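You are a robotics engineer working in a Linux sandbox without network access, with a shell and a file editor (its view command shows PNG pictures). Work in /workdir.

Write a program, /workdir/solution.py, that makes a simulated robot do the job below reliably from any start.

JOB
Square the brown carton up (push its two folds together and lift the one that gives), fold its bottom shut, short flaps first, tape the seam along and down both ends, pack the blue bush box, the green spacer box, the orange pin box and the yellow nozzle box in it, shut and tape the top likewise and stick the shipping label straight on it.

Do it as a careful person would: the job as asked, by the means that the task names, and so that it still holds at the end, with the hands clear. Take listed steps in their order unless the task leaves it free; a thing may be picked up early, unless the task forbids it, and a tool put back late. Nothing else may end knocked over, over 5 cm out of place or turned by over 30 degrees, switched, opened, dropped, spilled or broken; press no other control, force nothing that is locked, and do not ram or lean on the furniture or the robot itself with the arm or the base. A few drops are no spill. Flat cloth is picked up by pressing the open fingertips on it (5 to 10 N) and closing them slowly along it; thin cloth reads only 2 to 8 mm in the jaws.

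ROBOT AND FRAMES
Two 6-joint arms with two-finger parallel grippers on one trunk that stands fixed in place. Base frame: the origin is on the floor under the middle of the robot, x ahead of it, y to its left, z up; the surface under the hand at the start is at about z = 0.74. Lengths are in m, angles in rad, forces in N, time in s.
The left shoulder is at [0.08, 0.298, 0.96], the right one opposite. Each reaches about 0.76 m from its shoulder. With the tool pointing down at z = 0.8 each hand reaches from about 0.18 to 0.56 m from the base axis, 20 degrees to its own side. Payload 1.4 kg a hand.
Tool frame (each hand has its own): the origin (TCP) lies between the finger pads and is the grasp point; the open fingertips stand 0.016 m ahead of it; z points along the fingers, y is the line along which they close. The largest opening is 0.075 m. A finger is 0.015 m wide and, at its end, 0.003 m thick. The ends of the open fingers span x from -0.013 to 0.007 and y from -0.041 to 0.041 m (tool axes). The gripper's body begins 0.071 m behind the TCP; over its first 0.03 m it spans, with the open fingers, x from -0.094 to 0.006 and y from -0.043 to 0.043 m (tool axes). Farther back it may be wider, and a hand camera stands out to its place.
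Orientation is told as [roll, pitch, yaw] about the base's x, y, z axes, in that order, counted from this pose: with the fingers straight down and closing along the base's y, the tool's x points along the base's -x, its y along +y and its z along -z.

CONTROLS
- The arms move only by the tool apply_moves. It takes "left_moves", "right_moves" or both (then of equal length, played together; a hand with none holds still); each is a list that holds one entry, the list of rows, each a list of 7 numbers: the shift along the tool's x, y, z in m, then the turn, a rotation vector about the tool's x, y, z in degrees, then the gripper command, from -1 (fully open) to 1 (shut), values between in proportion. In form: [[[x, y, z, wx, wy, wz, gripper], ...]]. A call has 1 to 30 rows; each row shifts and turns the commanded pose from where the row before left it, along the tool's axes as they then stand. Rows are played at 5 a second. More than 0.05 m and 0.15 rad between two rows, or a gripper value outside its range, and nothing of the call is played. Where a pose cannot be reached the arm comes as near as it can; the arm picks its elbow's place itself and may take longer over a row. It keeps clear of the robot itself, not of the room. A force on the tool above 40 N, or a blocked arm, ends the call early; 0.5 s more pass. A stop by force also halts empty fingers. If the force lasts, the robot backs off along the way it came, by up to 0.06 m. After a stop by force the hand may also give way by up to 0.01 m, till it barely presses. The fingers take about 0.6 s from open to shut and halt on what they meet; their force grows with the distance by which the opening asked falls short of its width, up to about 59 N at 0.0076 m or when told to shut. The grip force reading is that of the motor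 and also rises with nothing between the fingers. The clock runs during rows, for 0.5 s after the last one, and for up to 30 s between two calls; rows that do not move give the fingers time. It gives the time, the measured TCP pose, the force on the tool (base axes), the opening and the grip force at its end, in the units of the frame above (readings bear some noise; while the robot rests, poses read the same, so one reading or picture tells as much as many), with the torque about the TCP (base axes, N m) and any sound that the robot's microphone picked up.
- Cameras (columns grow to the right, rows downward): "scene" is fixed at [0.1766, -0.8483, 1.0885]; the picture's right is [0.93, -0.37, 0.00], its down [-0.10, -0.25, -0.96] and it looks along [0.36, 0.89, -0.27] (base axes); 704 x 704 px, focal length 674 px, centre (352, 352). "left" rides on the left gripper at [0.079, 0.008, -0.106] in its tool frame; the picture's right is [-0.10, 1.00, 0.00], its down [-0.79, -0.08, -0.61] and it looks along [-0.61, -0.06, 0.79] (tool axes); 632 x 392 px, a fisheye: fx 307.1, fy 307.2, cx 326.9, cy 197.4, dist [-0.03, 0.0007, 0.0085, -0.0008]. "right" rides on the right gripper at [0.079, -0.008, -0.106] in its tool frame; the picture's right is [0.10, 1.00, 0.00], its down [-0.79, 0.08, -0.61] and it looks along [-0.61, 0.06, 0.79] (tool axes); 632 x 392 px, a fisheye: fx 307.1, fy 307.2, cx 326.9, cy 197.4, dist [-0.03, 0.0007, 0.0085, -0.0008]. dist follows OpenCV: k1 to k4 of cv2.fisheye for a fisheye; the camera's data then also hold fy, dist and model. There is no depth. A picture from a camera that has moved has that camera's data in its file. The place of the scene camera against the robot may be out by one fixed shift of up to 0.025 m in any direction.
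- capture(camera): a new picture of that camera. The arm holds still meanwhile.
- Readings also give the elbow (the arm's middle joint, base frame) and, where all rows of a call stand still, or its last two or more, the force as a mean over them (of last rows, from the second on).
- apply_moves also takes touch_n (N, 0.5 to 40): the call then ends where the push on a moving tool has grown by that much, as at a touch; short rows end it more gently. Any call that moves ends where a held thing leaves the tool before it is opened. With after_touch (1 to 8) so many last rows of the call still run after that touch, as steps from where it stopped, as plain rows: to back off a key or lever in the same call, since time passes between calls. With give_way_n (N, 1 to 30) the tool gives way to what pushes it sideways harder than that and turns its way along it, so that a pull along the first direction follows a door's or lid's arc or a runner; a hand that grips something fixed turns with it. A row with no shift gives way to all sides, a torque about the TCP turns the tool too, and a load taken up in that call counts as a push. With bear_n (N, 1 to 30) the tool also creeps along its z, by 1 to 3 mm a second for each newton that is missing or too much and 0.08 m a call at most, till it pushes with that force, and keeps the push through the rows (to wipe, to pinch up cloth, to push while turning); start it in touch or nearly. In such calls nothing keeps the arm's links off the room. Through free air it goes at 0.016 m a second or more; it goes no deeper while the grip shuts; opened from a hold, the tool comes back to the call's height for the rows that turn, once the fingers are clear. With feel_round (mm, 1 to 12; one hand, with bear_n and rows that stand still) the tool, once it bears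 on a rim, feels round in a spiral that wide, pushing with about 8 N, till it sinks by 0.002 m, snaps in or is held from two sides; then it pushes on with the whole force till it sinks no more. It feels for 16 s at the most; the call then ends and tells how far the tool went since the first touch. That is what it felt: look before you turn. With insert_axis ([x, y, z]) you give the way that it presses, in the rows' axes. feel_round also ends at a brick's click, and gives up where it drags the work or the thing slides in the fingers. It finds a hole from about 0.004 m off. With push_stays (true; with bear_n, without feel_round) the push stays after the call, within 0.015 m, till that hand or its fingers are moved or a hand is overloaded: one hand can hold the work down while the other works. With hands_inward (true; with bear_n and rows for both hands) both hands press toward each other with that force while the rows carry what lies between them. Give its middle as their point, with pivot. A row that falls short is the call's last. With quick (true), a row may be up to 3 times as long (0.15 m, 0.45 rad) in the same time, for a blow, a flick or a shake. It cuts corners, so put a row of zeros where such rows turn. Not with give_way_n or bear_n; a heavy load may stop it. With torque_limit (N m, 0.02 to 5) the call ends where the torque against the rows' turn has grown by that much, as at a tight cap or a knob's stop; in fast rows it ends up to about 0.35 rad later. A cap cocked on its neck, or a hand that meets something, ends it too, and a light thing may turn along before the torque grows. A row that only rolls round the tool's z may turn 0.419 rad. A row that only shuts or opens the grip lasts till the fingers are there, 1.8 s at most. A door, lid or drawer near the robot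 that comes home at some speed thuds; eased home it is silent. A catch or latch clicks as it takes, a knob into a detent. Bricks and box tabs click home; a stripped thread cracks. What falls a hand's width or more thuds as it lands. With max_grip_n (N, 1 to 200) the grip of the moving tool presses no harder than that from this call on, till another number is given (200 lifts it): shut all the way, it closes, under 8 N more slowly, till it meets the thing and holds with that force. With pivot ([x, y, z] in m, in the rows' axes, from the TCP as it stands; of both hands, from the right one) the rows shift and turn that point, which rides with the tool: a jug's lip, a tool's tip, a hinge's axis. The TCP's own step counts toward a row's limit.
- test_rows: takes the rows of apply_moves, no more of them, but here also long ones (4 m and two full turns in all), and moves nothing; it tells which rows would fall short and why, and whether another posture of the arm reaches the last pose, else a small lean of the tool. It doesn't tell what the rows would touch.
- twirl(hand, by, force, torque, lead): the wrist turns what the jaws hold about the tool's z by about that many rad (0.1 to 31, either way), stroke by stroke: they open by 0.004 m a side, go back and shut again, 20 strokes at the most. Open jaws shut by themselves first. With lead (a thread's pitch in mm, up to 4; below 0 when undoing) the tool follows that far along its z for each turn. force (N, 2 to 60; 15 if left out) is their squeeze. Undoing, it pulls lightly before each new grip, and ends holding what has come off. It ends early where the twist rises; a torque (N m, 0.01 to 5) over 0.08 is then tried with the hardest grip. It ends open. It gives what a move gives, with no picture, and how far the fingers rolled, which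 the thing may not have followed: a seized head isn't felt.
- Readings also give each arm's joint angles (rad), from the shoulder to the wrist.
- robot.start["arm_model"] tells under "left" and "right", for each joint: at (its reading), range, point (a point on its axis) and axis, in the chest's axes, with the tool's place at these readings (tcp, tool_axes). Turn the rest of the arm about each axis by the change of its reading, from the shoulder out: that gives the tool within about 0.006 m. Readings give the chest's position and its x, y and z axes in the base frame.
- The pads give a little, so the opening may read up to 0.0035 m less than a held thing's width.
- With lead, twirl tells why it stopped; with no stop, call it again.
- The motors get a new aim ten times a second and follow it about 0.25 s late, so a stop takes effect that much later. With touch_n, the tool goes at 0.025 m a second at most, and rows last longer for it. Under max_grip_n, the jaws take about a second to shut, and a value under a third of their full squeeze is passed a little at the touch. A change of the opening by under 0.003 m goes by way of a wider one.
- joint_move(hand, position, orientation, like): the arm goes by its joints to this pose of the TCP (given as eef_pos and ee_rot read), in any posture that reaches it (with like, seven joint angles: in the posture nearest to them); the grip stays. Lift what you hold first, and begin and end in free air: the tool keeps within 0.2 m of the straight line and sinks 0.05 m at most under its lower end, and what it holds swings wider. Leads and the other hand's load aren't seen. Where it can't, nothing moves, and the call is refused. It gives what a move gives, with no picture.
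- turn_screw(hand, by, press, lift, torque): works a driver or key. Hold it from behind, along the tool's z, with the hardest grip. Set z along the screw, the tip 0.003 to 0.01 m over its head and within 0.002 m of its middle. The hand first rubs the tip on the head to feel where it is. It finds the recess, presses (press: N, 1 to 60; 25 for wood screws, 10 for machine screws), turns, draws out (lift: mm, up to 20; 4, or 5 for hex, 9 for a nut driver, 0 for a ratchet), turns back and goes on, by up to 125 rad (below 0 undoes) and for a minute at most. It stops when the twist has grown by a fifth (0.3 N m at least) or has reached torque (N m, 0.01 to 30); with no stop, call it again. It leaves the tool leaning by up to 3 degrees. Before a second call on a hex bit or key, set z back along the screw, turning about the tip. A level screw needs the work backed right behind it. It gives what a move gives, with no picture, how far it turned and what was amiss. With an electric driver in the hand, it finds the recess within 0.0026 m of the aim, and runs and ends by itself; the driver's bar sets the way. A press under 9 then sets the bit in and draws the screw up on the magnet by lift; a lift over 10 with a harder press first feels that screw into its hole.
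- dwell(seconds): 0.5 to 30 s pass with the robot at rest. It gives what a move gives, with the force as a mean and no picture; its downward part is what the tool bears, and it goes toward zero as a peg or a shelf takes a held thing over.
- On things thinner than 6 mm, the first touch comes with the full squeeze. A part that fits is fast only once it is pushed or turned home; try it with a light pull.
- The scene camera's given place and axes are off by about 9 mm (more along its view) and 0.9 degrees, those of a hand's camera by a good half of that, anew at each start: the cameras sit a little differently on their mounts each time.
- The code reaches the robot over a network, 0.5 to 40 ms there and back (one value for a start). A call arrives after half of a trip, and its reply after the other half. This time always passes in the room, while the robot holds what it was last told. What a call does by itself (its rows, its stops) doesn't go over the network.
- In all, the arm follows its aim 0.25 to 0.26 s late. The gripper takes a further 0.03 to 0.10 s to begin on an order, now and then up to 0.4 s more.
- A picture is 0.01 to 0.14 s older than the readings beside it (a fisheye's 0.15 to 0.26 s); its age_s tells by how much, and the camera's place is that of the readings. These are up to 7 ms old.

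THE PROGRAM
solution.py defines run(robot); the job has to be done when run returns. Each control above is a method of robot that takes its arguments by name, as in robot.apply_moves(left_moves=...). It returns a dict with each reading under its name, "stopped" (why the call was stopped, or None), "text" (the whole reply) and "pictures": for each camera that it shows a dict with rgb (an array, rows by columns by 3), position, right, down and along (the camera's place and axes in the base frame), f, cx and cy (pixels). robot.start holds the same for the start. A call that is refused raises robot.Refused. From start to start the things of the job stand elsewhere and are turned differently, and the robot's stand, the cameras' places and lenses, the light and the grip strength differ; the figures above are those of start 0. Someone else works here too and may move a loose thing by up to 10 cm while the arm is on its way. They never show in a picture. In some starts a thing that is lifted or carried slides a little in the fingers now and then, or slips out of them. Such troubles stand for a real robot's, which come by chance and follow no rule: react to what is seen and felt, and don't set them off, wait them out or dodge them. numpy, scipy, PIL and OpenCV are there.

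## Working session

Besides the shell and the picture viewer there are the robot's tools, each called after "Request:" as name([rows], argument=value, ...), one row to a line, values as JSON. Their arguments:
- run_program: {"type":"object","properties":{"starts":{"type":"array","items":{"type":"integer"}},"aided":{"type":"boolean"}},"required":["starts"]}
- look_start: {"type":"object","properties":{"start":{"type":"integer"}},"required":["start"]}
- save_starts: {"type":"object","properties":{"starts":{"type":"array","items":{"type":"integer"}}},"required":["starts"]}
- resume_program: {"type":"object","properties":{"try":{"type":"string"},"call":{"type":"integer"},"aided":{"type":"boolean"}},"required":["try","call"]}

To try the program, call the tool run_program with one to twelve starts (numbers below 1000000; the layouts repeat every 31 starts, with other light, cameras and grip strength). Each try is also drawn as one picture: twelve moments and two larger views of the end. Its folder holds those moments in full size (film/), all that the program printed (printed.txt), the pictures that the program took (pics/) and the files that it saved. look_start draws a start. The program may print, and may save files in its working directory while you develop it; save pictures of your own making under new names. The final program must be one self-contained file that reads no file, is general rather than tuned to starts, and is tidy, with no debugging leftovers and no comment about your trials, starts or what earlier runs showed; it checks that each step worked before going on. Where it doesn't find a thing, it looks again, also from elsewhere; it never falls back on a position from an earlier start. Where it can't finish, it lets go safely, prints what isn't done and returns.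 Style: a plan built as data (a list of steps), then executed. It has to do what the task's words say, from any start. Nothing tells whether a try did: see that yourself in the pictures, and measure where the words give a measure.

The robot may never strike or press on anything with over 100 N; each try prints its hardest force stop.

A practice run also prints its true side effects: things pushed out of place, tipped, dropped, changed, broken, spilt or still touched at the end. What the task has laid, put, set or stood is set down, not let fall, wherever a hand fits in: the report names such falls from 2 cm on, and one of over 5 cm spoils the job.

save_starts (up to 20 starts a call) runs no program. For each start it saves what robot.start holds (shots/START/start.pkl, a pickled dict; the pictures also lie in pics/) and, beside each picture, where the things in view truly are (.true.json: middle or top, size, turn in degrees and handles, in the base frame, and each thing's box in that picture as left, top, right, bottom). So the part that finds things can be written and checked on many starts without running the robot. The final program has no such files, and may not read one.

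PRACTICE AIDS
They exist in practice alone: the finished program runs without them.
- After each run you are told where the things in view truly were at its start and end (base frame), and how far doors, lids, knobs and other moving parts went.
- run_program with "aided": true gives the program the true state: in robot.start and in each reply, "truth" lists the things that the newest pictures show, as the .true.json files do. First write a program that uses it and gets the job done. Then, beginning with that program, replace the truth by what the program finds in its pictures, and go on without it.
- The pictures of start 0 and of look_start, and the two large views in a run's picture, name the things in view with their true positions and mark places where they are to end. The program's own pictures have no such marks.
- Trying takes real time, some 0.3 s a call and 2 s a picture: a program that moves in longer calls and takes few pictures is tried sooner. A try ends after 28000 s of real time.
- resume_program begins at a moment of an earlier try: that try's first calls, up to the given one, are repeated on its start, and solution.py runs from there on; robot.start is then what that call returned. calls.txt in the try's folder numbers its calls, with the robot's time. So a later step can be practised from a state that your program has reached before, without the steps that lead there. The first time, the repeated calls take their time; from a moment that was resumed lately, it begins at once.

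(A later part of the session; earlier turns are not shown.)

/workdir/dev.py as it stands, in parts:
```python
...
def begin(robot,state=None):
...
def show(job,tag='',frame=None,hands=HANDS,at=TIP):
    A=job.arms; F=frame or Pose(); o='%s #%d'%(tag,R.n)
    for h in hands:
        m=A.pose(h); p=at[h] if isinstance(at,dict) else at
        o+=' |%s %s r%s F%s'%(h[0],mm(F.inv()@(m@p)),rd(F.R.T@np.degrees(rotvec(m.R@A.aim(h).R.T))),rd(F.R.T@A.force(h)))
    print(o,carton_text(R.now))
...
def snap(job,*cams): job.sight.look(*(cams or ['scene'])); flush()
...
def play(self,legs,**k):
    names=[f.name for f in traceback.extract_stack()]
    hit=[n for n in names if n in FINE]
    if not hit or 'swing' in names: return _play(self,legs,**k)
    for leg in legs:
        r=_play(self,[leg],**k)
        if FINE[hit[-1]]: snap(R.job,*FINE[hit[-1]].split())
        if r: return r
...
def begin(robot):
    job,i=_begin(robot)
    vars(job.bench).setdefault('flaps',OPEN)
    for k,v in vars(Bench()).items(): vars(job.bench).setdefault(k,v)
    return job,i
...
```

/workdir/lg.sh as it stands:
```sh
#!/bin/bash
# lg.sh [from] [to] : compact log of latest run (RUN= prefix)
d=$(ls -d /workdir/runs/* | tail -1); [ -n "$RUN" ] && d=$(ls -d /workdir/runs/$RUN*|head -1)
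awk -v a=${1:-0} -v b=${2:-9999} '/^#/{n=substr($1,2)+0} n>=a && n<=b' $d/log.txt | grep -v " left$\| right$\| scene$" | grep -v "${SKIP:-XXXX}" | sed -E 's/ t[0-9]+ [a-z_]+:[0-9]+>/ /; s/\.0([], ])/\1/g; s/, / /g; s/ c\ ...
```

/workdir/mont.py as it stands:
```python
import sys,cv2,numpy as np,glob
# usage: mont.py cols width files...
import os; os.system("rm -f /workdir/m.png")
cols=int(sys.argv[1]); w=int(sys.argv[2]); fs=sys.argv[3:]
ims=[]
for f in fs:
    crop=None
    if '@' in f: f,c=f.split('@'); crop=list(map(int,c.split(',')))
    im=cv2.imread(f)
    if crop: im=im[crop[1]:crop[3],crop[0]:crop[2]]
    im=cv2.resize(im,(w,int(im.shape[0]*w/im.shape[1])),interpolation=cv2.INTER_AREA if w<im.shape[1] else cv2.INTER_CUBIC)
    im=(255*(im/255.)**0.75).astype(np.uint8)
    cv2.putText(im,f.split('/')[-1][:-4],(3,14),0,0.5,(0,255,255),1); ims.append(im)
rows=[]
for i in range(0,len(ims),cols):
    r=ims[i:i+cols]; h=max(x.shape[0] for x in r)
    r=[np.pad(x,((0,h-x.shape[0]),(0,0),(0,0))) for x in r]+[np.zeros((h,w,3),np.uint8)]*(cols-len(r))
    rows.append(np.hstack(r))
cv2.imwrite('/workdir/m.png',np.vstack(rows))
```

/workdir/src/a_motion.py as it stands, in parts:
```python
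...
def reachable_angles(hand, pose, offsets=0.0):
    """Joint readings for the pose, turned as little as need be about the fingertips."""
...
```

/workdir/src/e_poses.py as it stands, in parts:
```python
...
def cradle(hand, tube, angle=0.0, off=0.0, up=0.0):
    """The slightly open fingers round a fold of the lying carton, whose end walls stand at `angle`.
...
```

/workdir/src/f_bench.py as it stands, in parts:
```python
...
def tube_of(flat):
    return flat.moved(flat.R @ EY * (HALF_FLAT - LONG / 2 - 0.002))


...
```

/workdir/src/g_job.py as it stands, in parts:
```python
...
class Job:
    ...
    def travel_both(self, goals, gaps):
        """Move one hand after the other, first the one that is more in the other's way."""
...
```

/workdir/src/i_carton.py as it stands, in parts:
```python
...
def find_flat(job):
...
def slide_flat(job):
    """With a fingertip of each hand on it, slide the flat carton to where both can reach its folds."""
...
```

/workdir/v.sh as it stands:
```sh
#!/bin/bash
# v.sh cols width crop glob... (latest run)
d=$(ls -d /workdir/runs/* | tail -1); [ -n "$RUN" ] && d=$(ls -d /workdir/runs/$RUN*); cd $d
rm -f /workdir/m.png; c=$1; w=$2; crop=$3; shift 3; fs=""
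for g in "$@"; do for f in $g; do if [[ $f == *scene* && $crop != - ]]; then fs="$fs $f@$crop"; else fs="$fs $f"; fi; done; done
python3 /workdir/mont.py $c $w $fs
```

View /workdir/m.png

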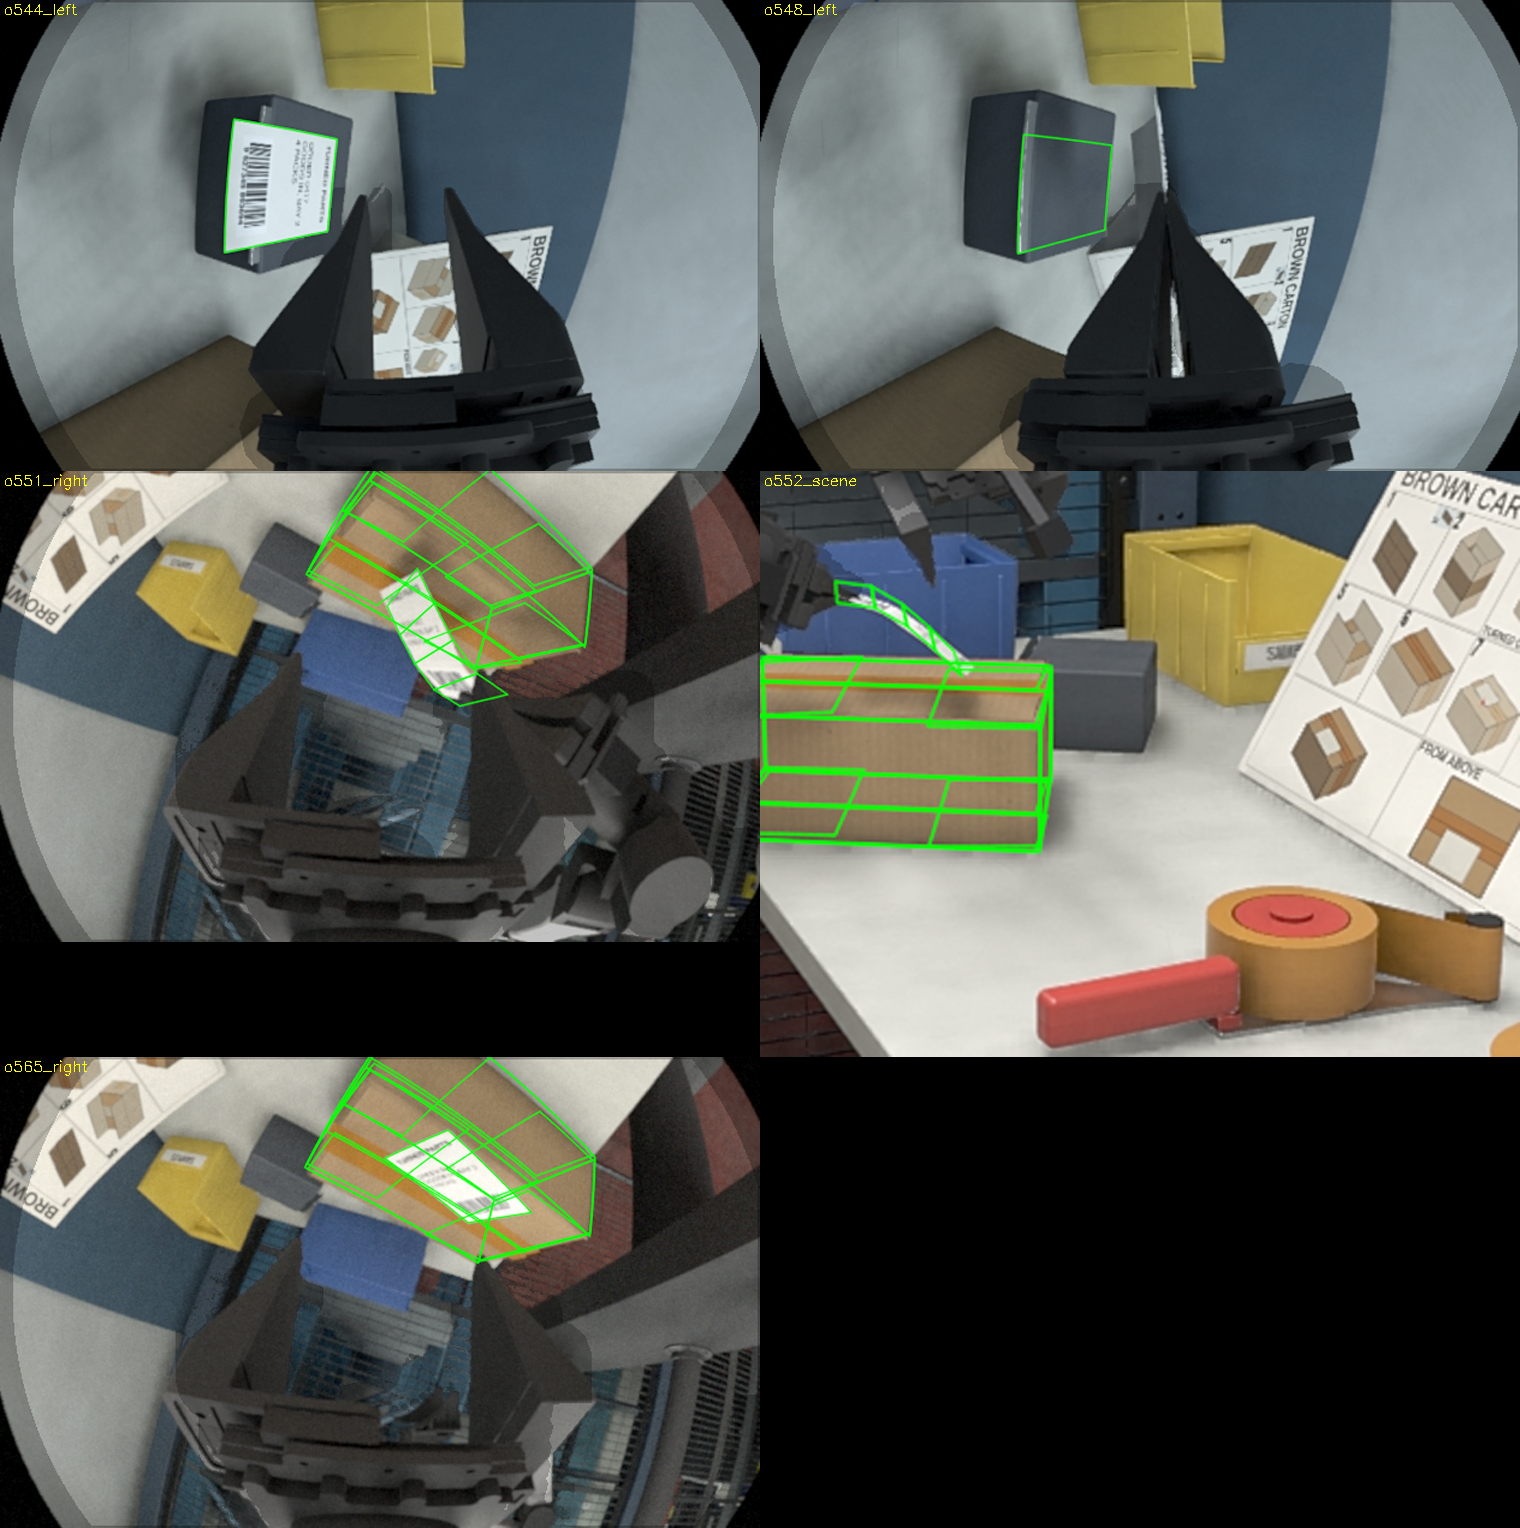

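```bash
cd /workdir && RUN=080_start46 W=260 ./lg.sh 45 80; ls runs/080_start46/film runs/080_start46/o0[5-9]*; cat b7.py | head -40; cat b5.py | head -30
```

```text
#45 t89 :3 c[431 -207 742] t0 in[388 -197 828] y-103 rw=2
== 2 square the carton up
#46 :78 |l [413 -164 823] F[-4 6 1] c[431 -207 742] t0 in[388 -197 828] y-103 rw=2
#47 :78 |r [365 -395 822] F[-3 1 1] c[431 -207 742] t0 in[388 -197 828] y-103 rw=2
   fit card [425 -282] [-12] a0.81 n408
#51 :116 |l [373 -87 840] F[1 -2 -2] |r [374 -329 840] F[0 -1 0] c[408 -142 742] t0 in[363 -140 828] y-93 rw=2
   fit card [415 -218] [-1] a0.84 n435
#55 :78 |l [410 -17 808] F[-4 2 1] w14 c[408 -142 742] t0 in[363 -140 828] y-93 rw=2
#56 :78 |r [396 -425 813] F[-3 1 1] w14 c[408 -142 742] t0 in[363 -140 828] y-93 rw=2
   fit card [416 -218] [-1] a0.86 n276
#60 :135 |l [410 -23 772] F[2 10 11] w2.1 |r [399 -356 890] F[1 -9 2] w32.4 c[410 -136 742] t0 in[365 -134 828] y-93 rw=46
#61 :156 |l [405 -18 774] F[2 1 1] w2.1 |r [406 -316 917] F[1 -6 7] w32 c[409 -140 742] t0 in[364 -139 828] y-91 rw=65stopped in row 7 (left hand): the force on the tool passed its limit at 41 N (the readings are from after the stop); the commanded
#62 :78 |l [270 325 1008] F[2 0 1] w2.1 c[414 -81 742] t0 in[369 -80 828] y-92 rw=13
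#63 :166 |r [400 -229 899] F[-3 1 -1] w31.9 c[414 -81 742] t0 in[369 -80 828] y-92 rw=13
#64 :166 |r [397 -381 974] F[-3 2 -1] w31.9 c[414 -81 742] t0 in[369 -80 828] y-92 rw=13
#65 :78 |l [415 44 986] F[-4 2 -1] w2.1 c[414 -81 742] t0 in[369 -80 828] y-92 rw=13
#66 :78 |r [320 -223 1065] F[-1 -1 -2] w31.9 c[414 -81 742] t0 in[369 -80 828] y-92 
   fit card [419 -175] [0 21 -1 -5 -2 2 -1 1 0 -1] a0.34 n435
   fit card [419 -175] [0 21 -1 -5 -2 2 -2 1 0 -1] a0.34 n436
   fit card [416 -178] [-4 21 -0 -0 2 1 -0 1 0 1] a0.30 n421
   fit card [455 -176] [0 20 -1 -5 -2 1 -3 -1 0 -1] a0.31 n459
   fit card [414 -176] [0 21 -2 -5 -2 6 -2 1 0 -1] a0.33 n427
   fit card [406 -178] [-1 21 -5 -3 -0 10 -1 -1 1 -0] a0.33 n419
   fit card [412 -177] [-0 21 -3 -4 -1 7 -2 -0 0 -1] a0.32 n427
   fit card [442 -175] [1 20 -1 -6 -2 1 -3 0 -0 -1] a0.32 n446
#70 :78 |l [261 2 983] F[1 -2 2] w2.1 c[414 -81 742] t0 in[369 -80 828] y-92 rw=13
#71 :78 |r [248 -305 995] F[0 0 1] w31.9 c[414 -81 742] t0 in[369 -80 828] y-92 rw=13
   fit card [419 -168] [2] a0.45 n333
   fit card [420 -165] [2] a0.46 n337
#78 :78 |l [412 35 917] F[-4 2 0] w2.1 c[414 -81 742] t0 in[369 -80 828] y-92 
#79 :78 |r [321 -238 995] F[-3 0 -2] w31.9 c[414 -81 742] t0 in[369 -80 828] y-92 rw=13
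runs/080_start46/o050_scene.png
runs/080_start46/o052_left.png
runs/080_start46/o053_right.png
runs/080_start46/o054_scene.png
runs/080_start46/o057_left.png
runs/080_start46/o058_right.png
runs/080_start46/o059_scene.png
runs/080_start46/o067_left.png
runs/080_start46/o068_right.png
runs/080_start46/o069_scene.png
runs/080_start46/o072_left.png
runs/080_start46/o073_right.png
runs/080_start46/o074_scene.png
runs/080_start46/o075_left.png
runs/080_start46/o076_right.png
runs/080_start46/o077_scene.png
runs/080_start46/o080_left.png
runs/080_start46/o081_right.png
runs/080_start46/o082_scene.png
runs/080_start46/o085_left.png
runs/080_start46/o086_right.png
runs/080_start46/o087_scene.png

runs/080_start46/film:
00_0s.png
01_12s.png
02_36s.png
03_53s.png
04_67s.png
05_87s.png
06_94s.png
07_109s.png
08_128s.png
09_140s.png
10_150s.png
11_157s.png
from b5 import *
import dev
from sim import dry
def mkjob(s):
    job=state('078_start22',5)[0]; job.bench=B=PK[s]; B.flat=None; dry(job); job.arms.sent={h:resting(h) for h in HANDS}; job.arms.lag=lambda *a:0
    dev.seen_grip=lambda j,g:g; dev.steer=lambda j:None
    def fc(job,upper=None,**k):
        if upper is not None: B.flaps=upper
    dev.find_carton=fc
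    return job,B
def go(s,work=None,phases=(0,1)):
    job,B=mkjob(s); B.work=work or B.work
    for top in phases:
        print('--',s,top,mm(B.work.p),round(B.work.yaw)); B.bottom_down=bool(top); B.stand(B.work.moved(((HALF_SHUT if top else HALF_TUBE)+HINGE)*EZ),OPEN)
        if top:
            for n in BOXES:
                w=way_into_carton(B,n,box_grips(BOXES[n],PACKING_WAYS)[0][2]); print(n,'%.2f'%min(joint_room('left',p) for p in w),'l%.0f'%np.degrees(np.arccos(-w[-1].R[2,2])),end=' ')
            print(); B.boxes={}
        fold_flaps(job); lay_strip(job)
if __name__=='__main__':
    for s in (22,3,13): go(s)
from b1 import *
def parked(s):
    B=bench(s); B.choose_places()
    for _ in range(8):
        todo=[n for n in BOXES if B.in_the_way(n,B.boxes[n]) or not B.handy(n,B.boxes[n])]
        r=next(((n,r) for h,n in product(HANDS,todo) for r in [B.route_for(n,h)] if r),None)
        if not r: break
        B.boxes[r[0]]=r[1][1]
    return B
if not os.path.exists('parked.pk'): pickle.dump({s:parked(s) for s in range(31)},open('parked.pk','wb'))
PK=pickle.load(open('parked.pk','rb'))
```

```bash
cd /workdir && RUN=080_start55 W=260 ./lg.sh 68 125; for s in 35 37 52 53; do echo $s; grep -h "pop_open\|raise_walls\|fold_past" runs/080_start$s/log.txt | grep '|' | cut -c1-200; done
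```

```text
#68 t132 :3 c[501 -229 742] t0 in[460 -245 828] y-68 
== 2 square the carton up
#69 :78 |l [449 -201 826] F[-3 6 1] c[501 -229 742] t0 in[460 -245 828] y-68 rw=2
#70 :78 |r [560 -425 834] F[-7 1 -1] c[501 -229 742] t0 in[460 -245 828] y-68 rw=2
   fit card [524 -311] [21] a0.85 n363
#74 :116 |l [440 -94 848] F[0 0 -1] |r [456 -342 852] F[1 0 -1] c[479 -172 742] t0 in[434 -175 828] y-86 rw=2
   fit card [476 -258] [3] a0.86 n380
#78 :78 |l [447 -141 831] F[-5 4 -1] c[479 -172 742] t0 in[434 -175 828] y-86 rw=2
#79 :78 |r [473 -376 833] F[-2 1 0] c[479 -172 742] t0 in[434 -175 828] y-86 rw=2
   fit card [476 -259] [3] a0.81 n416
#83 :116 |l [445 -104 850] F[-2 0 -1] |r [455 -340 851] F[0 -1 -1] c[479 -151 742] t0 in[434 -151 828] y-90 rw=2
   fit card [471 -237] [-0] a0.86 n438
#87 :78 |l [479 -32 815] F[-2 2 0] w14.1 c[479 -151 742] t0 in[434 -151 828] y-90 rw=2
#88 :78 |r [485 -446 823] F[-6 3 0] w14.1 c[479 -151 742] t0 in[434 -151 828] y-90 rw=2
   fit card [468 -239] [-0] a0.89 n271
#92 :135 |l [473 -41 777] F[-2 2 0] w1.9 |r [471 -356 908] F[5 -3 0] w31.8 c[480 -185 742] t0 in[435 -185 828] y-89 rw=2
#93 :141 |l [472 -32 822] F[1 0 -1] w14.1 |r [481 -452 830] F[-1 1 0] w14.1 c[480 -185 742] t0 in[435 -185 828] y-89 rw=2
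   fit card [470 -271] [-0] a0.78 n333
#97 :78 |l [448 -150 831] F[5 -6 -1] c[480 -185 742] t0 in[435 -185 828] y-89 rw=2
#98 :78 |r [462 -388 831] F[4 -1 -1] c[480 -185 742] t0 in[435 -185 828] y-89 rw=2
   fit card [472 -271] [-0] a0.83 n427
#102 :116 |l [442 -103 847] F[-1 0 -1] |r [455 -342 850] F[0 0 -1] c[478 -149 742] t0 in[433 -148 828] y-91 rw=2
   fit card [468 -235] [-2] a0.86 n446
#106 :78 |l [480 -30 814] F[-4 2 1] w14.1 c[478 -149 742] t0 in[433 -148 828] y-91 rw=2
#107 :78 |r [477 -445 822] F[-5 3 -1] w14.1 c[478 -149 742] t0 in[433 -148 828] y-91 rw=2
   fit card [464 -237] [-2] a0.87 n275
#111 :135 |l [475 -38 777] F[-3 2 1] w1.9 |r [462 -354 906] F[3 -2 0] w31.8 c[478 -183 742] t0 in[434 -182 828] y-91 rw=2
#112 :141 |l [474 -29 821] F[-6 3 0] w14.1 |r [473 -448 830] F[-1 2 0] w14.1 c[478 -183 742] t0 in[434 -182 828] y-91 rw=2
   fit card [465 -269] [-2] a0.78 n312
#116 :78 |l [446 -146 828] F[2 -3 0] c[478 -183 742] t0 in[434 -182 828] y-91 rw=2
#117 :78 |r [450 -385 832] F[4 -1 0] c[478 -183 742] t0 in[434 -182 828] y-91 rw=2
   fit card [468 -269] [-2] a0.85 n419
#121 :116 |l [444 -105 846] F[0 0 -1] |r [456 -342 850] F[0 -1 0] c[479 -152 742] t0 in[434 -151 828] y-91 rw=2
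   fit card [469 -239] [-2] a0.84 n453
#125 :78 |l [483 -35 813] F[4 -3 0] w14.1 c[479 -152 742] t0 in[434 -151 828] y-91 rw=2
35
#57 t100 square_up:186>pop_open:135 |l [390 -6 766] F[-1 8 5] w2.1 |r [397 -359 891] F[-1 -13 9] w32.7 c[397 -134 742] t0 in[353 -134 828] y-90.0 rw=47
#58 t104 square_up:187>raise_walls:156 |l [390 22 892] F[0 0 -1] w2.4 |r [398 -278 936] F[2 -2 12] w31.5 c[397 -150 742] t0 in[353 -151 828] y-89.0 rw=87
#59 t107 fold_past_square:163>travel:78 |l [272 325 1015] F[0 0 -1] w2.4 c[397 -150 742] t0 in[353 -151 828] y-89.0 rw=87
#60 t113 square_up:187>fold_past_square:166 |r [394 -201 901] F[3 0 0] w32.1 c[396 -188 742] t0 in[351 -189 828] y-89.0 rw=128
#61 t116 square_up:187>fold_past_square:166 |r [399 -356 976] F[-1 2 -2] w32.1 c[396 -188 742] t0 in[351 -189 828] y-89.0 rw=84
37
#68 t121 square_up:186>pop_open:135 |l [394 -9 763] F[0 10 10] w2.7 |r [389 -376 893] F[-2 -16 13] w32.7 c[394 -145 742] t0 in[349 -144 828] y-90.0 rw=47
#69 t124 square_up:187>raise_walls:156 |l [394 18 892] F[-2 1 -2] w2.9 |r [389 -288 940] F[1 -3 14] w31.5 c[393 -149 742] t0 in[348 -149 828] y-89.0 rw=85
#70 t127 fold_past_square:163>travel:78 |l [265 326 1019] F[2 -2 2] w2.9 c[393 -149 742] t0 in[348 -149 828] y-89.0 rw=85
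#71 t134 square_up:187>fold_past_square:166 |r [387 -209 908] F[-3 2 1] w32.1 c[391 -196 742] t0 in[347 -196 828] y-90.0 rw=129
#72 t137 square_up:187>fold_past_square:166 |r [390 -366 979] F[-3 2 -1] w32.1 c[391 -201 742] t0 in[346 -201 828] y-90.0 rw=85
52
#57 t89 square_up:186>pop_open:135 |l [393 -35 782] F[0 9 13] w2.1 |r [355 -361 896] F[1 -7 0] w32.3 c[385 -140 744] t1 in[340 -133 830] y-97.0 rw=45
#58 t92 square_up:187>raise_walls:156 |l [395 32 897] F[0 1 -1] w2.0 |r [367 -262 934] F[0 -2 10] w31.4 c[385 -140 742] t0 in[341 -135 828] y-97.0 rw=87
#59 t95 fold_past_square:163>travel:78 |l [277 324 1013] F[1 1 2] w2.0 c[385 -140 742] t0 in[341 -135 828] y-97.0 rw=87
#60 t101 square_up:187>fold_past_square:166 |r [372 -184 901] F[-1 1 0] w31.8 c[378 -169 742] t0 in[334 -164 828] y-97.0 rw=127
#61 t104 square_up:187>fold_past_square:166 |r [358 -336 980] F[-1 2 -1] w31.9 c[378 -169 742] t0 in[334 -164 828] y-97.0 rw=84
53
#83 t155 square_up:186>pop_open:135 |l [456 -44 780] F[-2 9 12] w2.0 |r [455 -372 892] F[4 -10 1] w32.4 c[464 -148 742] t0 in[419 -147 828] y-91.0 rw=48
#84 t159 square_up:187>raise_walls:156 |l [457 18 896] F[0 1 -1] w2.0 |r [458 -271 932] F[0 -1 10] w31.6 c[463 -149 742] t0 in[419 -147 828] y-91.0 rw=88
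#85 t162 fold_past_square:163>travel:78 |l [280 326 1014] F[1 0 2] w2.0 c[463 -148 742] t0 in[419 -147 828] y-91.0 rw=88
#86 t168 square_up:187>fold_past_square:166 |r [456 -189 902] F[1 1 -1] w32.0 c[460 -175 742] t0 in[416 -175 828] y-91.0 rw=127
#87 t171 square_up:187>fold_past_square:166 |r [455 -345 976] F[-4 2 -1] w32.0 c[460 -176 742] t0 in[416 -175 828] y-90.0 rw=84
```

```bash
cd /workdir && ls runs/080_start55/film; grep "^#9[0-3] \|^#11[0-2] \|^#13[01] " runs/080_start55/log.txt | cut -c1-60; RUN=080_start55 ./v.sh 2 760 100,250,600,560 o089_left.png o090_right.png o091_scene.png o095_right.png
```

```text
00_0s.png
01_22s.png
02_47s.png
03_72s.png
04_103s.png
05_125s.png
06_147s.png
07_165s.png
08_179s.png
09_199s.png
10_218s.png
11_237s.png
#90 t155 find_flat:48>look_round:42 right
#91 t155 find_flat:48>look_round:42 scene
#92 t162 square_up:186>pop_open:135 |l [473 -41 777] F[-2 2 
#93 t165 square_up:186>pop_open:141 |l [472 -32 822] F[1 0 -
#110 t179 find_flat:48>look_round:42 scene
#111 t185 square_up:186>pop_open:135 |l [475 -38 777] F[-3 2
#112 t189 square_up:186>pop_open:141 |l [474 -29 821] F[-6 3
#130 t209 square_up:186>pop_open:135 |l [475 -40 775] F[5 -3
#131 t213 square_up:186>pop_open:141 |l [477 -32 822] F[0 0 
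```

View /workdir/m.png

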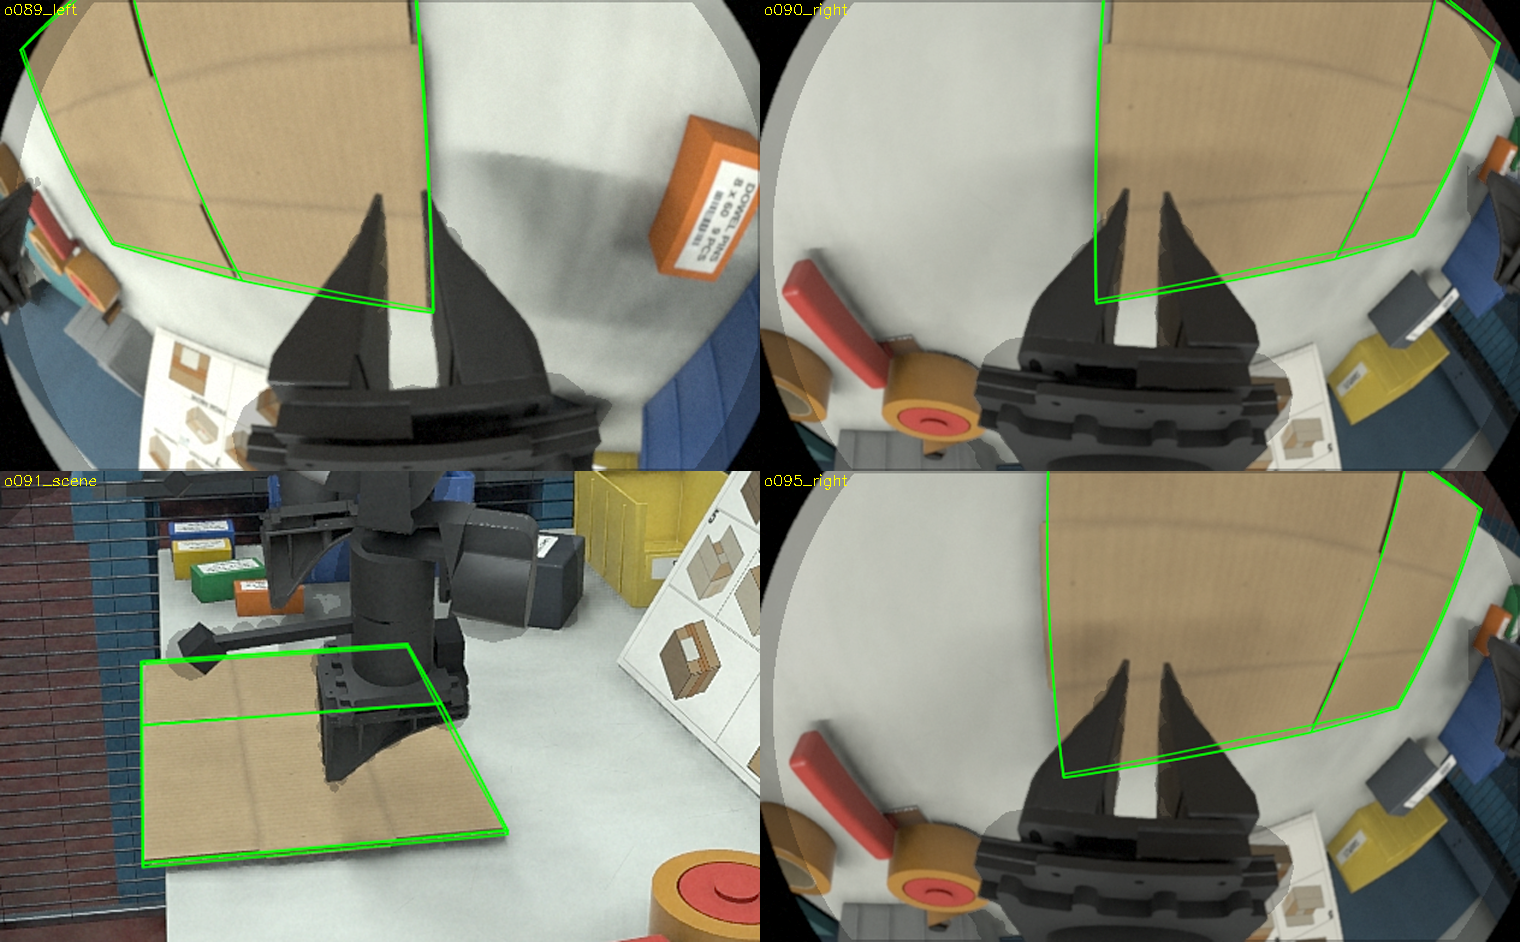

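```bash
cd /workdir && cat src/d_things.py; cat > solution.py <<'E'
import sys; sys.path.insert(0,'/workdir')
from dev import *
import dev
def run(robot):
    job,i=begin(robot); A=job.arms; B=job.bench
    print({h:np.round(np.degrees(A.offsets[h]),1) for h in HANDS})
    slide_flat(job)
    job.travel_both({h: cradle(h, tube_of(B.flat), 0, 0.007, 0.05) for h in HANDS}, CRADLE_GAP)
    find_flat(job); T=tube_of(B.flat); leg=partial(squeezing,T)
    at={h:TIP+SIDE[h]*CRADLE_GAP/2*EY for h in HANDS}
    print([np.round(reachable_angles(h,cradle(h,T),A.offsets[h]),2) for h in HANDS])
    for l in [leg(0,0,.007,.01),leg(0, 0, 0.007, -0.004), leg(0, 0, up=-0.004, rows=3), leg(0, 6, up=-0.003, rows=2),leg(4, 11, rows=2), leg(7, 18, rows=3), leg(14, 17, rows=3)]:
        A.play([l],speed=.08); snap(job,'scene','right'); show(job,'',T,at=at)
E
```

```text
BOXES = {"blue": (0.080, 0.050, 0.038), "green": (0.080, 0.045, 0.034),
         "orange": (0.075, 0.040, 0.030), "yellow": (0.070, 0.045, 0.036)}
LONG, SHORT, FLAP, BOARD = 0.24, 0.17, 0.086, 0.0035
HINGE = 0.047
HALF_LONG, HALF_SHORT = LONG / 2 + BOARD, SHORT / 2 + BOARD
HALF_TUBE, HALF_SHUT = HINGE + BOARD + FLAP, HINGE + 0.0055
HALF_FLAT = 0.207
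LABEL = (-0.057, 0.057, -0.038, 0.038)
FEEDER = (-0.027, 0.083, -0.06, 0.06, 0.0, 0.075)
BIN = (-0.118, 0.118, -0.075, 0.075, 0.0, 0.125)
HANDLE = (-0.059, 0.069, -0.009, 0.009, -0.018, 0.013)
HUB, ROLLER = vec(0.13, 0.025, 0.0), vec(0.235, -0.033, 0.0)
GUN_HEIGHT = 0.029
WORKTOP = (0.15, 0.88, -0.85, 0.6)
LOOSE = (0.05, 0.05, 30.0)


def grown(area, margin):
    return tuple(vec(*area[:4]) + margin * vec(-1, 1, -1, 1))


def quads(first, count):
    return [tuple(range(4 * i, 4 * i + 4)) for i in range(first, first + count)]


def finger_shape(hand):
    sections = ((0.016, -0.003, 0.007, 0.0031), (-0.003, -0.019, 0.0042, 0.0081), (-0.04, -0.0424, 0.013, 0.0126))
    corners = np.array([(x, side * (OPENING / 2 + y), z) for side in (-1, 1) for z, back, front, thick in sections
                        for x, y in ((back, 0), (front, 0), (front, thick))])
    faces = [(0, 1, 2), (9, 10, 11)] + [(i, i + 1, i + 4, i + 3) for i in (0, 1, 3, 4, 9, 10, 12, 13)]
    return Shape(lambda _: corners, [("dark", faces)], (), (), hand)


def flat_shape(values):
    """The flat carton about its middle: the folds run along x, the one that gives lies at -y."""
    profile = ((0.2045, 0.002), (0.2045, 0.005), (0.035, 0.0115), (-0.2065, 0.0115), (-0.2065, 0.008), (-0.035, 0.002))
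    corners = np.array([(x, y, z) for x in (-0.1375, 0.1375) for y, z in profile])
    faces = [tuple(range(6)), tuple(range(6, 12))] + [(i, i + 1, i + 7, i + 6) for i in range(4)]
    return Shape(lambda v: placed(*v) @ corners, [("card", faces)], values, LOOSE)


def flat_layers():
    area = (-HALF_TUBE, HALF_TUBE, -HALF_FLAT, HALF_FLAT)
    return [("card", 0.01, 1, area), ("card", 0.01, -0.5, grown(area, 0.04), area)]


def box_area(size):
    return -size[0] / 2, size[0] / 2, -size[1] / 2, size[1] / 2


def box_shape(name, size, label_up, floor, values):
    corners = np.vstack([block(*box_area(size), 0, size[2]), rectangle(*grown(box_area(size), -0.006), size[2])])
    parts = [(name, BLOCK_FACES)] + [("white", quads(2, 1))] * label_up
    return Shape(lambda v: placed(*v, floor) @ corners, parts, values, LOOSE)


def box_layers(name, size, label_up, floor):
    area, z = box_area(size), size[2] + floor - TABLE
    inner = grown(area, -0.007)
    if not label_up:
        return [(name, z, 1, area), (name, z - size[2] / 2, -1, grown(area, 0.035), grown(area, 0.015))]
    return [(name, z, 2, area, grown(area, -0.006)), (name, z, -1, inner), ("white", z, 0.5, inner),
            (name, z, -0.5, grown(area, 0.02), grown(area, 0.004))]


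def prism(first, count):
    """The faces of a prism whose two ends have `count` corners each, numbered from `first` on."""
    one, other = first + np.arange(2 * count).reshape(2, count)
    return [tuple(one), tuple(other)] + list(zip(one, np.roll(one, 1), np.roll(other, 1), other))


def gun_corners():
    section = [(side * y, side * z) for side in (1, -1) for y, z in ((0.008, -0.015), (0.011, -0.011), (0.011, 0.011), (0.008, 0.015))]
    rings = [HUB + turn(EZ, a) @ vec(radius, 0, z) for radius, z in ((0.038, 0.024), (0.055, 0.024), (0.055, -0.024))
             for a in range(0, 360, 15)]
    return np.array([(x, *point) for x in HANDLE[:2] for point in section] + rings)


GUN_PARTS = [("red", prism(0, 8) + [tuple(range(16, 40))]), ("tape", prism(40, 24))]


def gun_shape(values):
    corners = gun_corners()
    return Shape(lambda v: placed(*v, TABLE + GUN_HEIGHT) @ corners, GUN_PARTS[:1], values, LOOSE)


def gun_layers():
    hub = (HUB[0], HUB[0], HUB[1], HUB[1])
    return [("red", 0.045, 1, HANDLE[:4]), ("red", 0.055, 1, grown(hub, 0.028)),
            ("tape", 0.05, 0.5, grown(hub, 0.05), grown(hub, 0.036))]


def feeder_shape(values):
    """The feeder about the middle of its label, whose free end points along -x."""
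    corners = np.vstack([block(*FEEDER), rectangle(*LABEL, FEEDER[5])])
    return Shape(lambda v: placed(*v) @ corners, [("dark", BLOCK_FACES), ("white", quads(2, 1))], values, LOOSE)


def feeder_layers():
    top, on_top = FEEDER[5], (FEEDER[0], *LABEL[1:])
    return [("white", top, 1, LABEL), ("dark", top, 1.5, FEEDER[:4], on_top)]


def bin_layers():
    return [("blue", 0.02, 1, BIN[:4]), ("blue", 0.11, 1, BIN[:4]), ("blue", 0.07, -0.5, grown(BIN, 0.02), BIN[:4])]


def carton_corners(shear, upper, lower):
    """The erected carton about its middle: walls and flaps in the order -x, -y, +x, +y."""
    across = vec(np.sin(np.radians(shear)), np.cos(np.radians(shear)), 0)
    ring = [a * HALF_LONG * EX + b * HALF_SHORT * across for a, b in ((-1, 1), (-1, -1), (1, -1), (1, 1))]
    corners = []
    for i, (a, b) in enumerate(zip(ring, np.roll(ring, -1, 0))):
        along, rise = unit(b - a), (HINGE + BOARD * (i % 2)) * EZ
        inward = np.cross(EZ, along)
        corners += [a - rise, b - rise, b + rise, a + rise]
        a, b = a + BOARD * along, b - BOARD * along
        for end, angle in ((1, np.radians(upper[i])), (-1, np.radians(lower[i]))):
            flap = FLAP * (np.sin(angle) * inward + end * np.cos(angle) * EZ)
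            corners += [p + end * rise for p in (a, b, b + flap, a + flap)]
    return np.array(corners)


def carton_shape(values, resting, height, upper, lower, shear=0.0, shear_spread=5.0, flap_spread=5.0):
    """The carton turned by `resting` with its middle `height` over the table.

    Its numbers are x, y, yaw, the shear and the angles of the four upper and the four lower flaps."""
    def build(v):
        return (placed(*v[:3]) @ Pose(height * EZ, resting)) @ carton_corners(v[3], v[4:8], v[8:])

    spread = (*LOOSE, shear_spread, *np.broadcast_to(flap_spread, 4), 2, 2, 2, 2)
    return Shape(build, [("card", quads(0, 12))], (*values, shear, *upper, *lower), spread)
```

Request:
resume_program(try="080_start55", call=68, aided=true)

```text
start 55: the program ran to its end; ended at 164 s after 44 calls; force stops 0; side effects: none; picture: runs/081_start55/film.png
truly, at the start (base frame, m): brown carton middle [0.501, -0.229, 0.742], turned -68.0 degrees; blue bush box middle [0.439, 0.017, 0.759], turned 77.0 degrees; brown carton inside top [0.46, -0.245, 0.828], turned -68.0 degrees; green spacer box middle [0.442, 0.179, 0.757], turned 103.0 degrees; orange pin box middle [0.72, -0.058, 0.755], turned -64.0 degrees; yellow nozzle box middle [0.561, -0.009, 0.758], turned -81.0 degrees; shipping label middle [0.744, 0.086, 0.815], turned -119.0 degrees; brown carton left bottom flap middle [0.405, -0.229, 0.749], turned to 0.0 degrees (shut 90.0, open 0.0); brown carton front bottom flap middle [0.414, -0.263, 0.742], turned to 0.0 degrees (shut 90.0, open 0.0); brown carton left wall middle [0.488, -0.196, 0.749], turned to 2.0 degrees (shut 90.0, open 0.0); brown carton back bottom flap middle [0.477, -0.421, 0.752], turned to 0.0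 degrees (shut 90.0, open 0.0); brown carton left top flap middle [0.572, -0.163, 0.749], turned to 0.0 degrees (shut 90.0, open 0.0); brown carton front top flap middle [0.588, -0.194, 0.742], turned to 0.0 degrees (shut 90.0, open 0.0); brown carton back wall middle [0.564, -0.386, 0.752], turned to 178.0 degrees (shut 90.0, open 0.0); brown carton right bottom flap middle [0.494, -0.452, 0.745], turned to -0.0 degrees (shut 90.0, open 0.0); brown carton right wall middle [0.577, -0.419, 0.745], turned to 2.0 degrees (shut 90.0, open 0.0)
truly, at the end (base frame, m): brown carton middle [0.481, -0.186, 0.742], turned -90.0 degrees; blue bush box middle [0.416, 0.333, 0.759], turned 90.0 degrees; brown carton inside top [0.436, -0.186, 0.828], turned -90.0 degrees; green spacer box middle [0.442, 0.179, 0.757], turned 103.0 degrees; orange pin box middle [0.483, 0.116, 0.755], turned -90.0 degrees; yellow nozzle box middle [0.414, 0.261, 0.758], turned -89.0 degrees; shipping label middle [0.744, 0.086, 0.815], turned -119.0 degrees; brown carton back wall middle [0.481, -0.356, 0.752], turned to 178.0 degrees (shut 90.0, open 0.0); brown carton right wall middle [0.481, -0.391, 0.745], turned to 2.0 degrees (shut 90.0, open 0.0); brown carton left wall middle [0.481, -0.151, 0.749], turned to 2.0 degrees (shut 90.0, open 0.0); brown carton back bottom flap middle [0.387, -0.356, 0.752], turned to 0.0 degrees (shut 90.0, open 0.0); brown carton right bottom flap middle [0.391, -0.391, 0.745], turned to 0.0 degrees (shut 90.0, open 0.0); brown carton left bottom flap middle [0.391, -0.151, 0.749], turned to 0.0 degrees (shut 90.0, open 0.0); brown carton left top flap middle [0.571, -0.151, 0.749], turned to 0.0 degrees (shut 90.0, open 0.0); brown carton right top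 flap middle [0.571, -0.391, 0.745], turned to 0.0 degrees (shut 90.0, open 0.0); brown carton back top flap middle [0.575, -0.356, 0.752], turned to 0.0 degrees (shut 90.0, open 0.0)
truly, parts that move: brown carton left bottom flap turns from 90 (shut) to 0 (open) degrees: 0 at the start, 0 to 0 on the way, 0 at the end; brown carton front bottom flap turns from 90 (shut) to 0 (open) degrees: 0 at the start, 0 to 0.1 on the way, 0.1 at the end; brown carton left wall turns from 90 (shut) to 0 (open) degrees: 2 at the start, 2 to 2 on the way, 2 at the end; brown carton back bottom flap turns from 90 (shut) to 0 (open) degrees: 0 at the start, 0 to 0 on the way, 0 at the end; brown carton left top flap turns from 90 (shut) to 0 (open) degrees: 0 at the start, 0 to 0 on the way, 0 at the end; brown carton front top flap turns from 90 (shut) to 0 (open) degrees: 0 at the start, 0 to 0 on the way, 0 at the end; brown carton back wall turns from 90 (shut) to 0 (open) degrees: 178 at the start, 178 to 178 on the way, 178 at the end; brown carton right bottom flap turns from 90 (shut) to 0 (open) degrees: -0 at the start, -0 to -0 on the way, 0 at the end
from 080_start55/state_02_68_131.7.pk 0.0008
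{'left': array([-0. ,  1.1, -2.2,  3.4,  0.6, -1.7]), 'right': array([-0.5,  2.1, -2.2,  5. , -0.4, -3.2])}
[array([0.57, 1.18, 0.9 , 0.8 , 1.33, 0.63]), array([-0.4 ,  1.01,  1.16,  0.95,  1.28, -0.35])]
 #94 |l [1 126 17] r[0 0 0] F[-6 4 2] |r [1 -296 21] r[0 0 0] F[0 1 2] c[479 -151 742] t0 in[434 -151 828] y-90.0 rw=2
 #97 |l [1 125 7] r[-1 1 0] F[5 -1 6] |r [1 -296 9] r[0 0 0] F[-1 0 2] c[479 -151 742] t0 in[434 -151 828] y-90.0 rw=2
 #100 |l [-1 123 7] r[1 1 0] F[-2 7 9] |r [1 -292 8] r[-1 0 1] F[4 -5 7] c[479 -151 742] t0 in[434 -151 828] y-90.0 rw=2
 #103 |l [3 99 10] r[1 1 0] F[-4 3 2] |r [-4 -267 12] r[-1 0 1] F[1 -1 0] c[481 -170 742] t0 in[436 -170 829] y-90.0 rw=2
 #106 |l [6 84 22] r[0 1 0] F[4 -3 -2] |r [-6 -250 30] r[0 0 0] F[-4 2 1] c[481 -186 742] t0 in[436 -186 828] y-90.0 rw=2
 #109 |l [8 65 36] r[0 0 0] F[4 -3 -1] |r [-10 -228 49] r[0 0 1] F[4 -2 -1] c[481 -186 742] t0 in[436 -186 828] y-90.0 rw=2
 #112 |l [5 72 36] r[0 1 0] F[4 -2 -2] |r [-9 -231 67] r[0 0 1] F[-1 1 -1] c[481 -186 742] t0 in[436 -186 828] y-90.0 rw=2
```

```bash
cd /workdir && ./v.sh 3 520 270,390,400,490 o093_scene.png o096_scene.png o099_scene.png o102_scene.png o097_right.png o100_right.png; grep fit runs/081*/log.txt | tail -2
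```

```text
   fit card [471 -236] [-0.0] a0.84 n442
   fit card [467 -239] [-0.0] a0.88 n283
```

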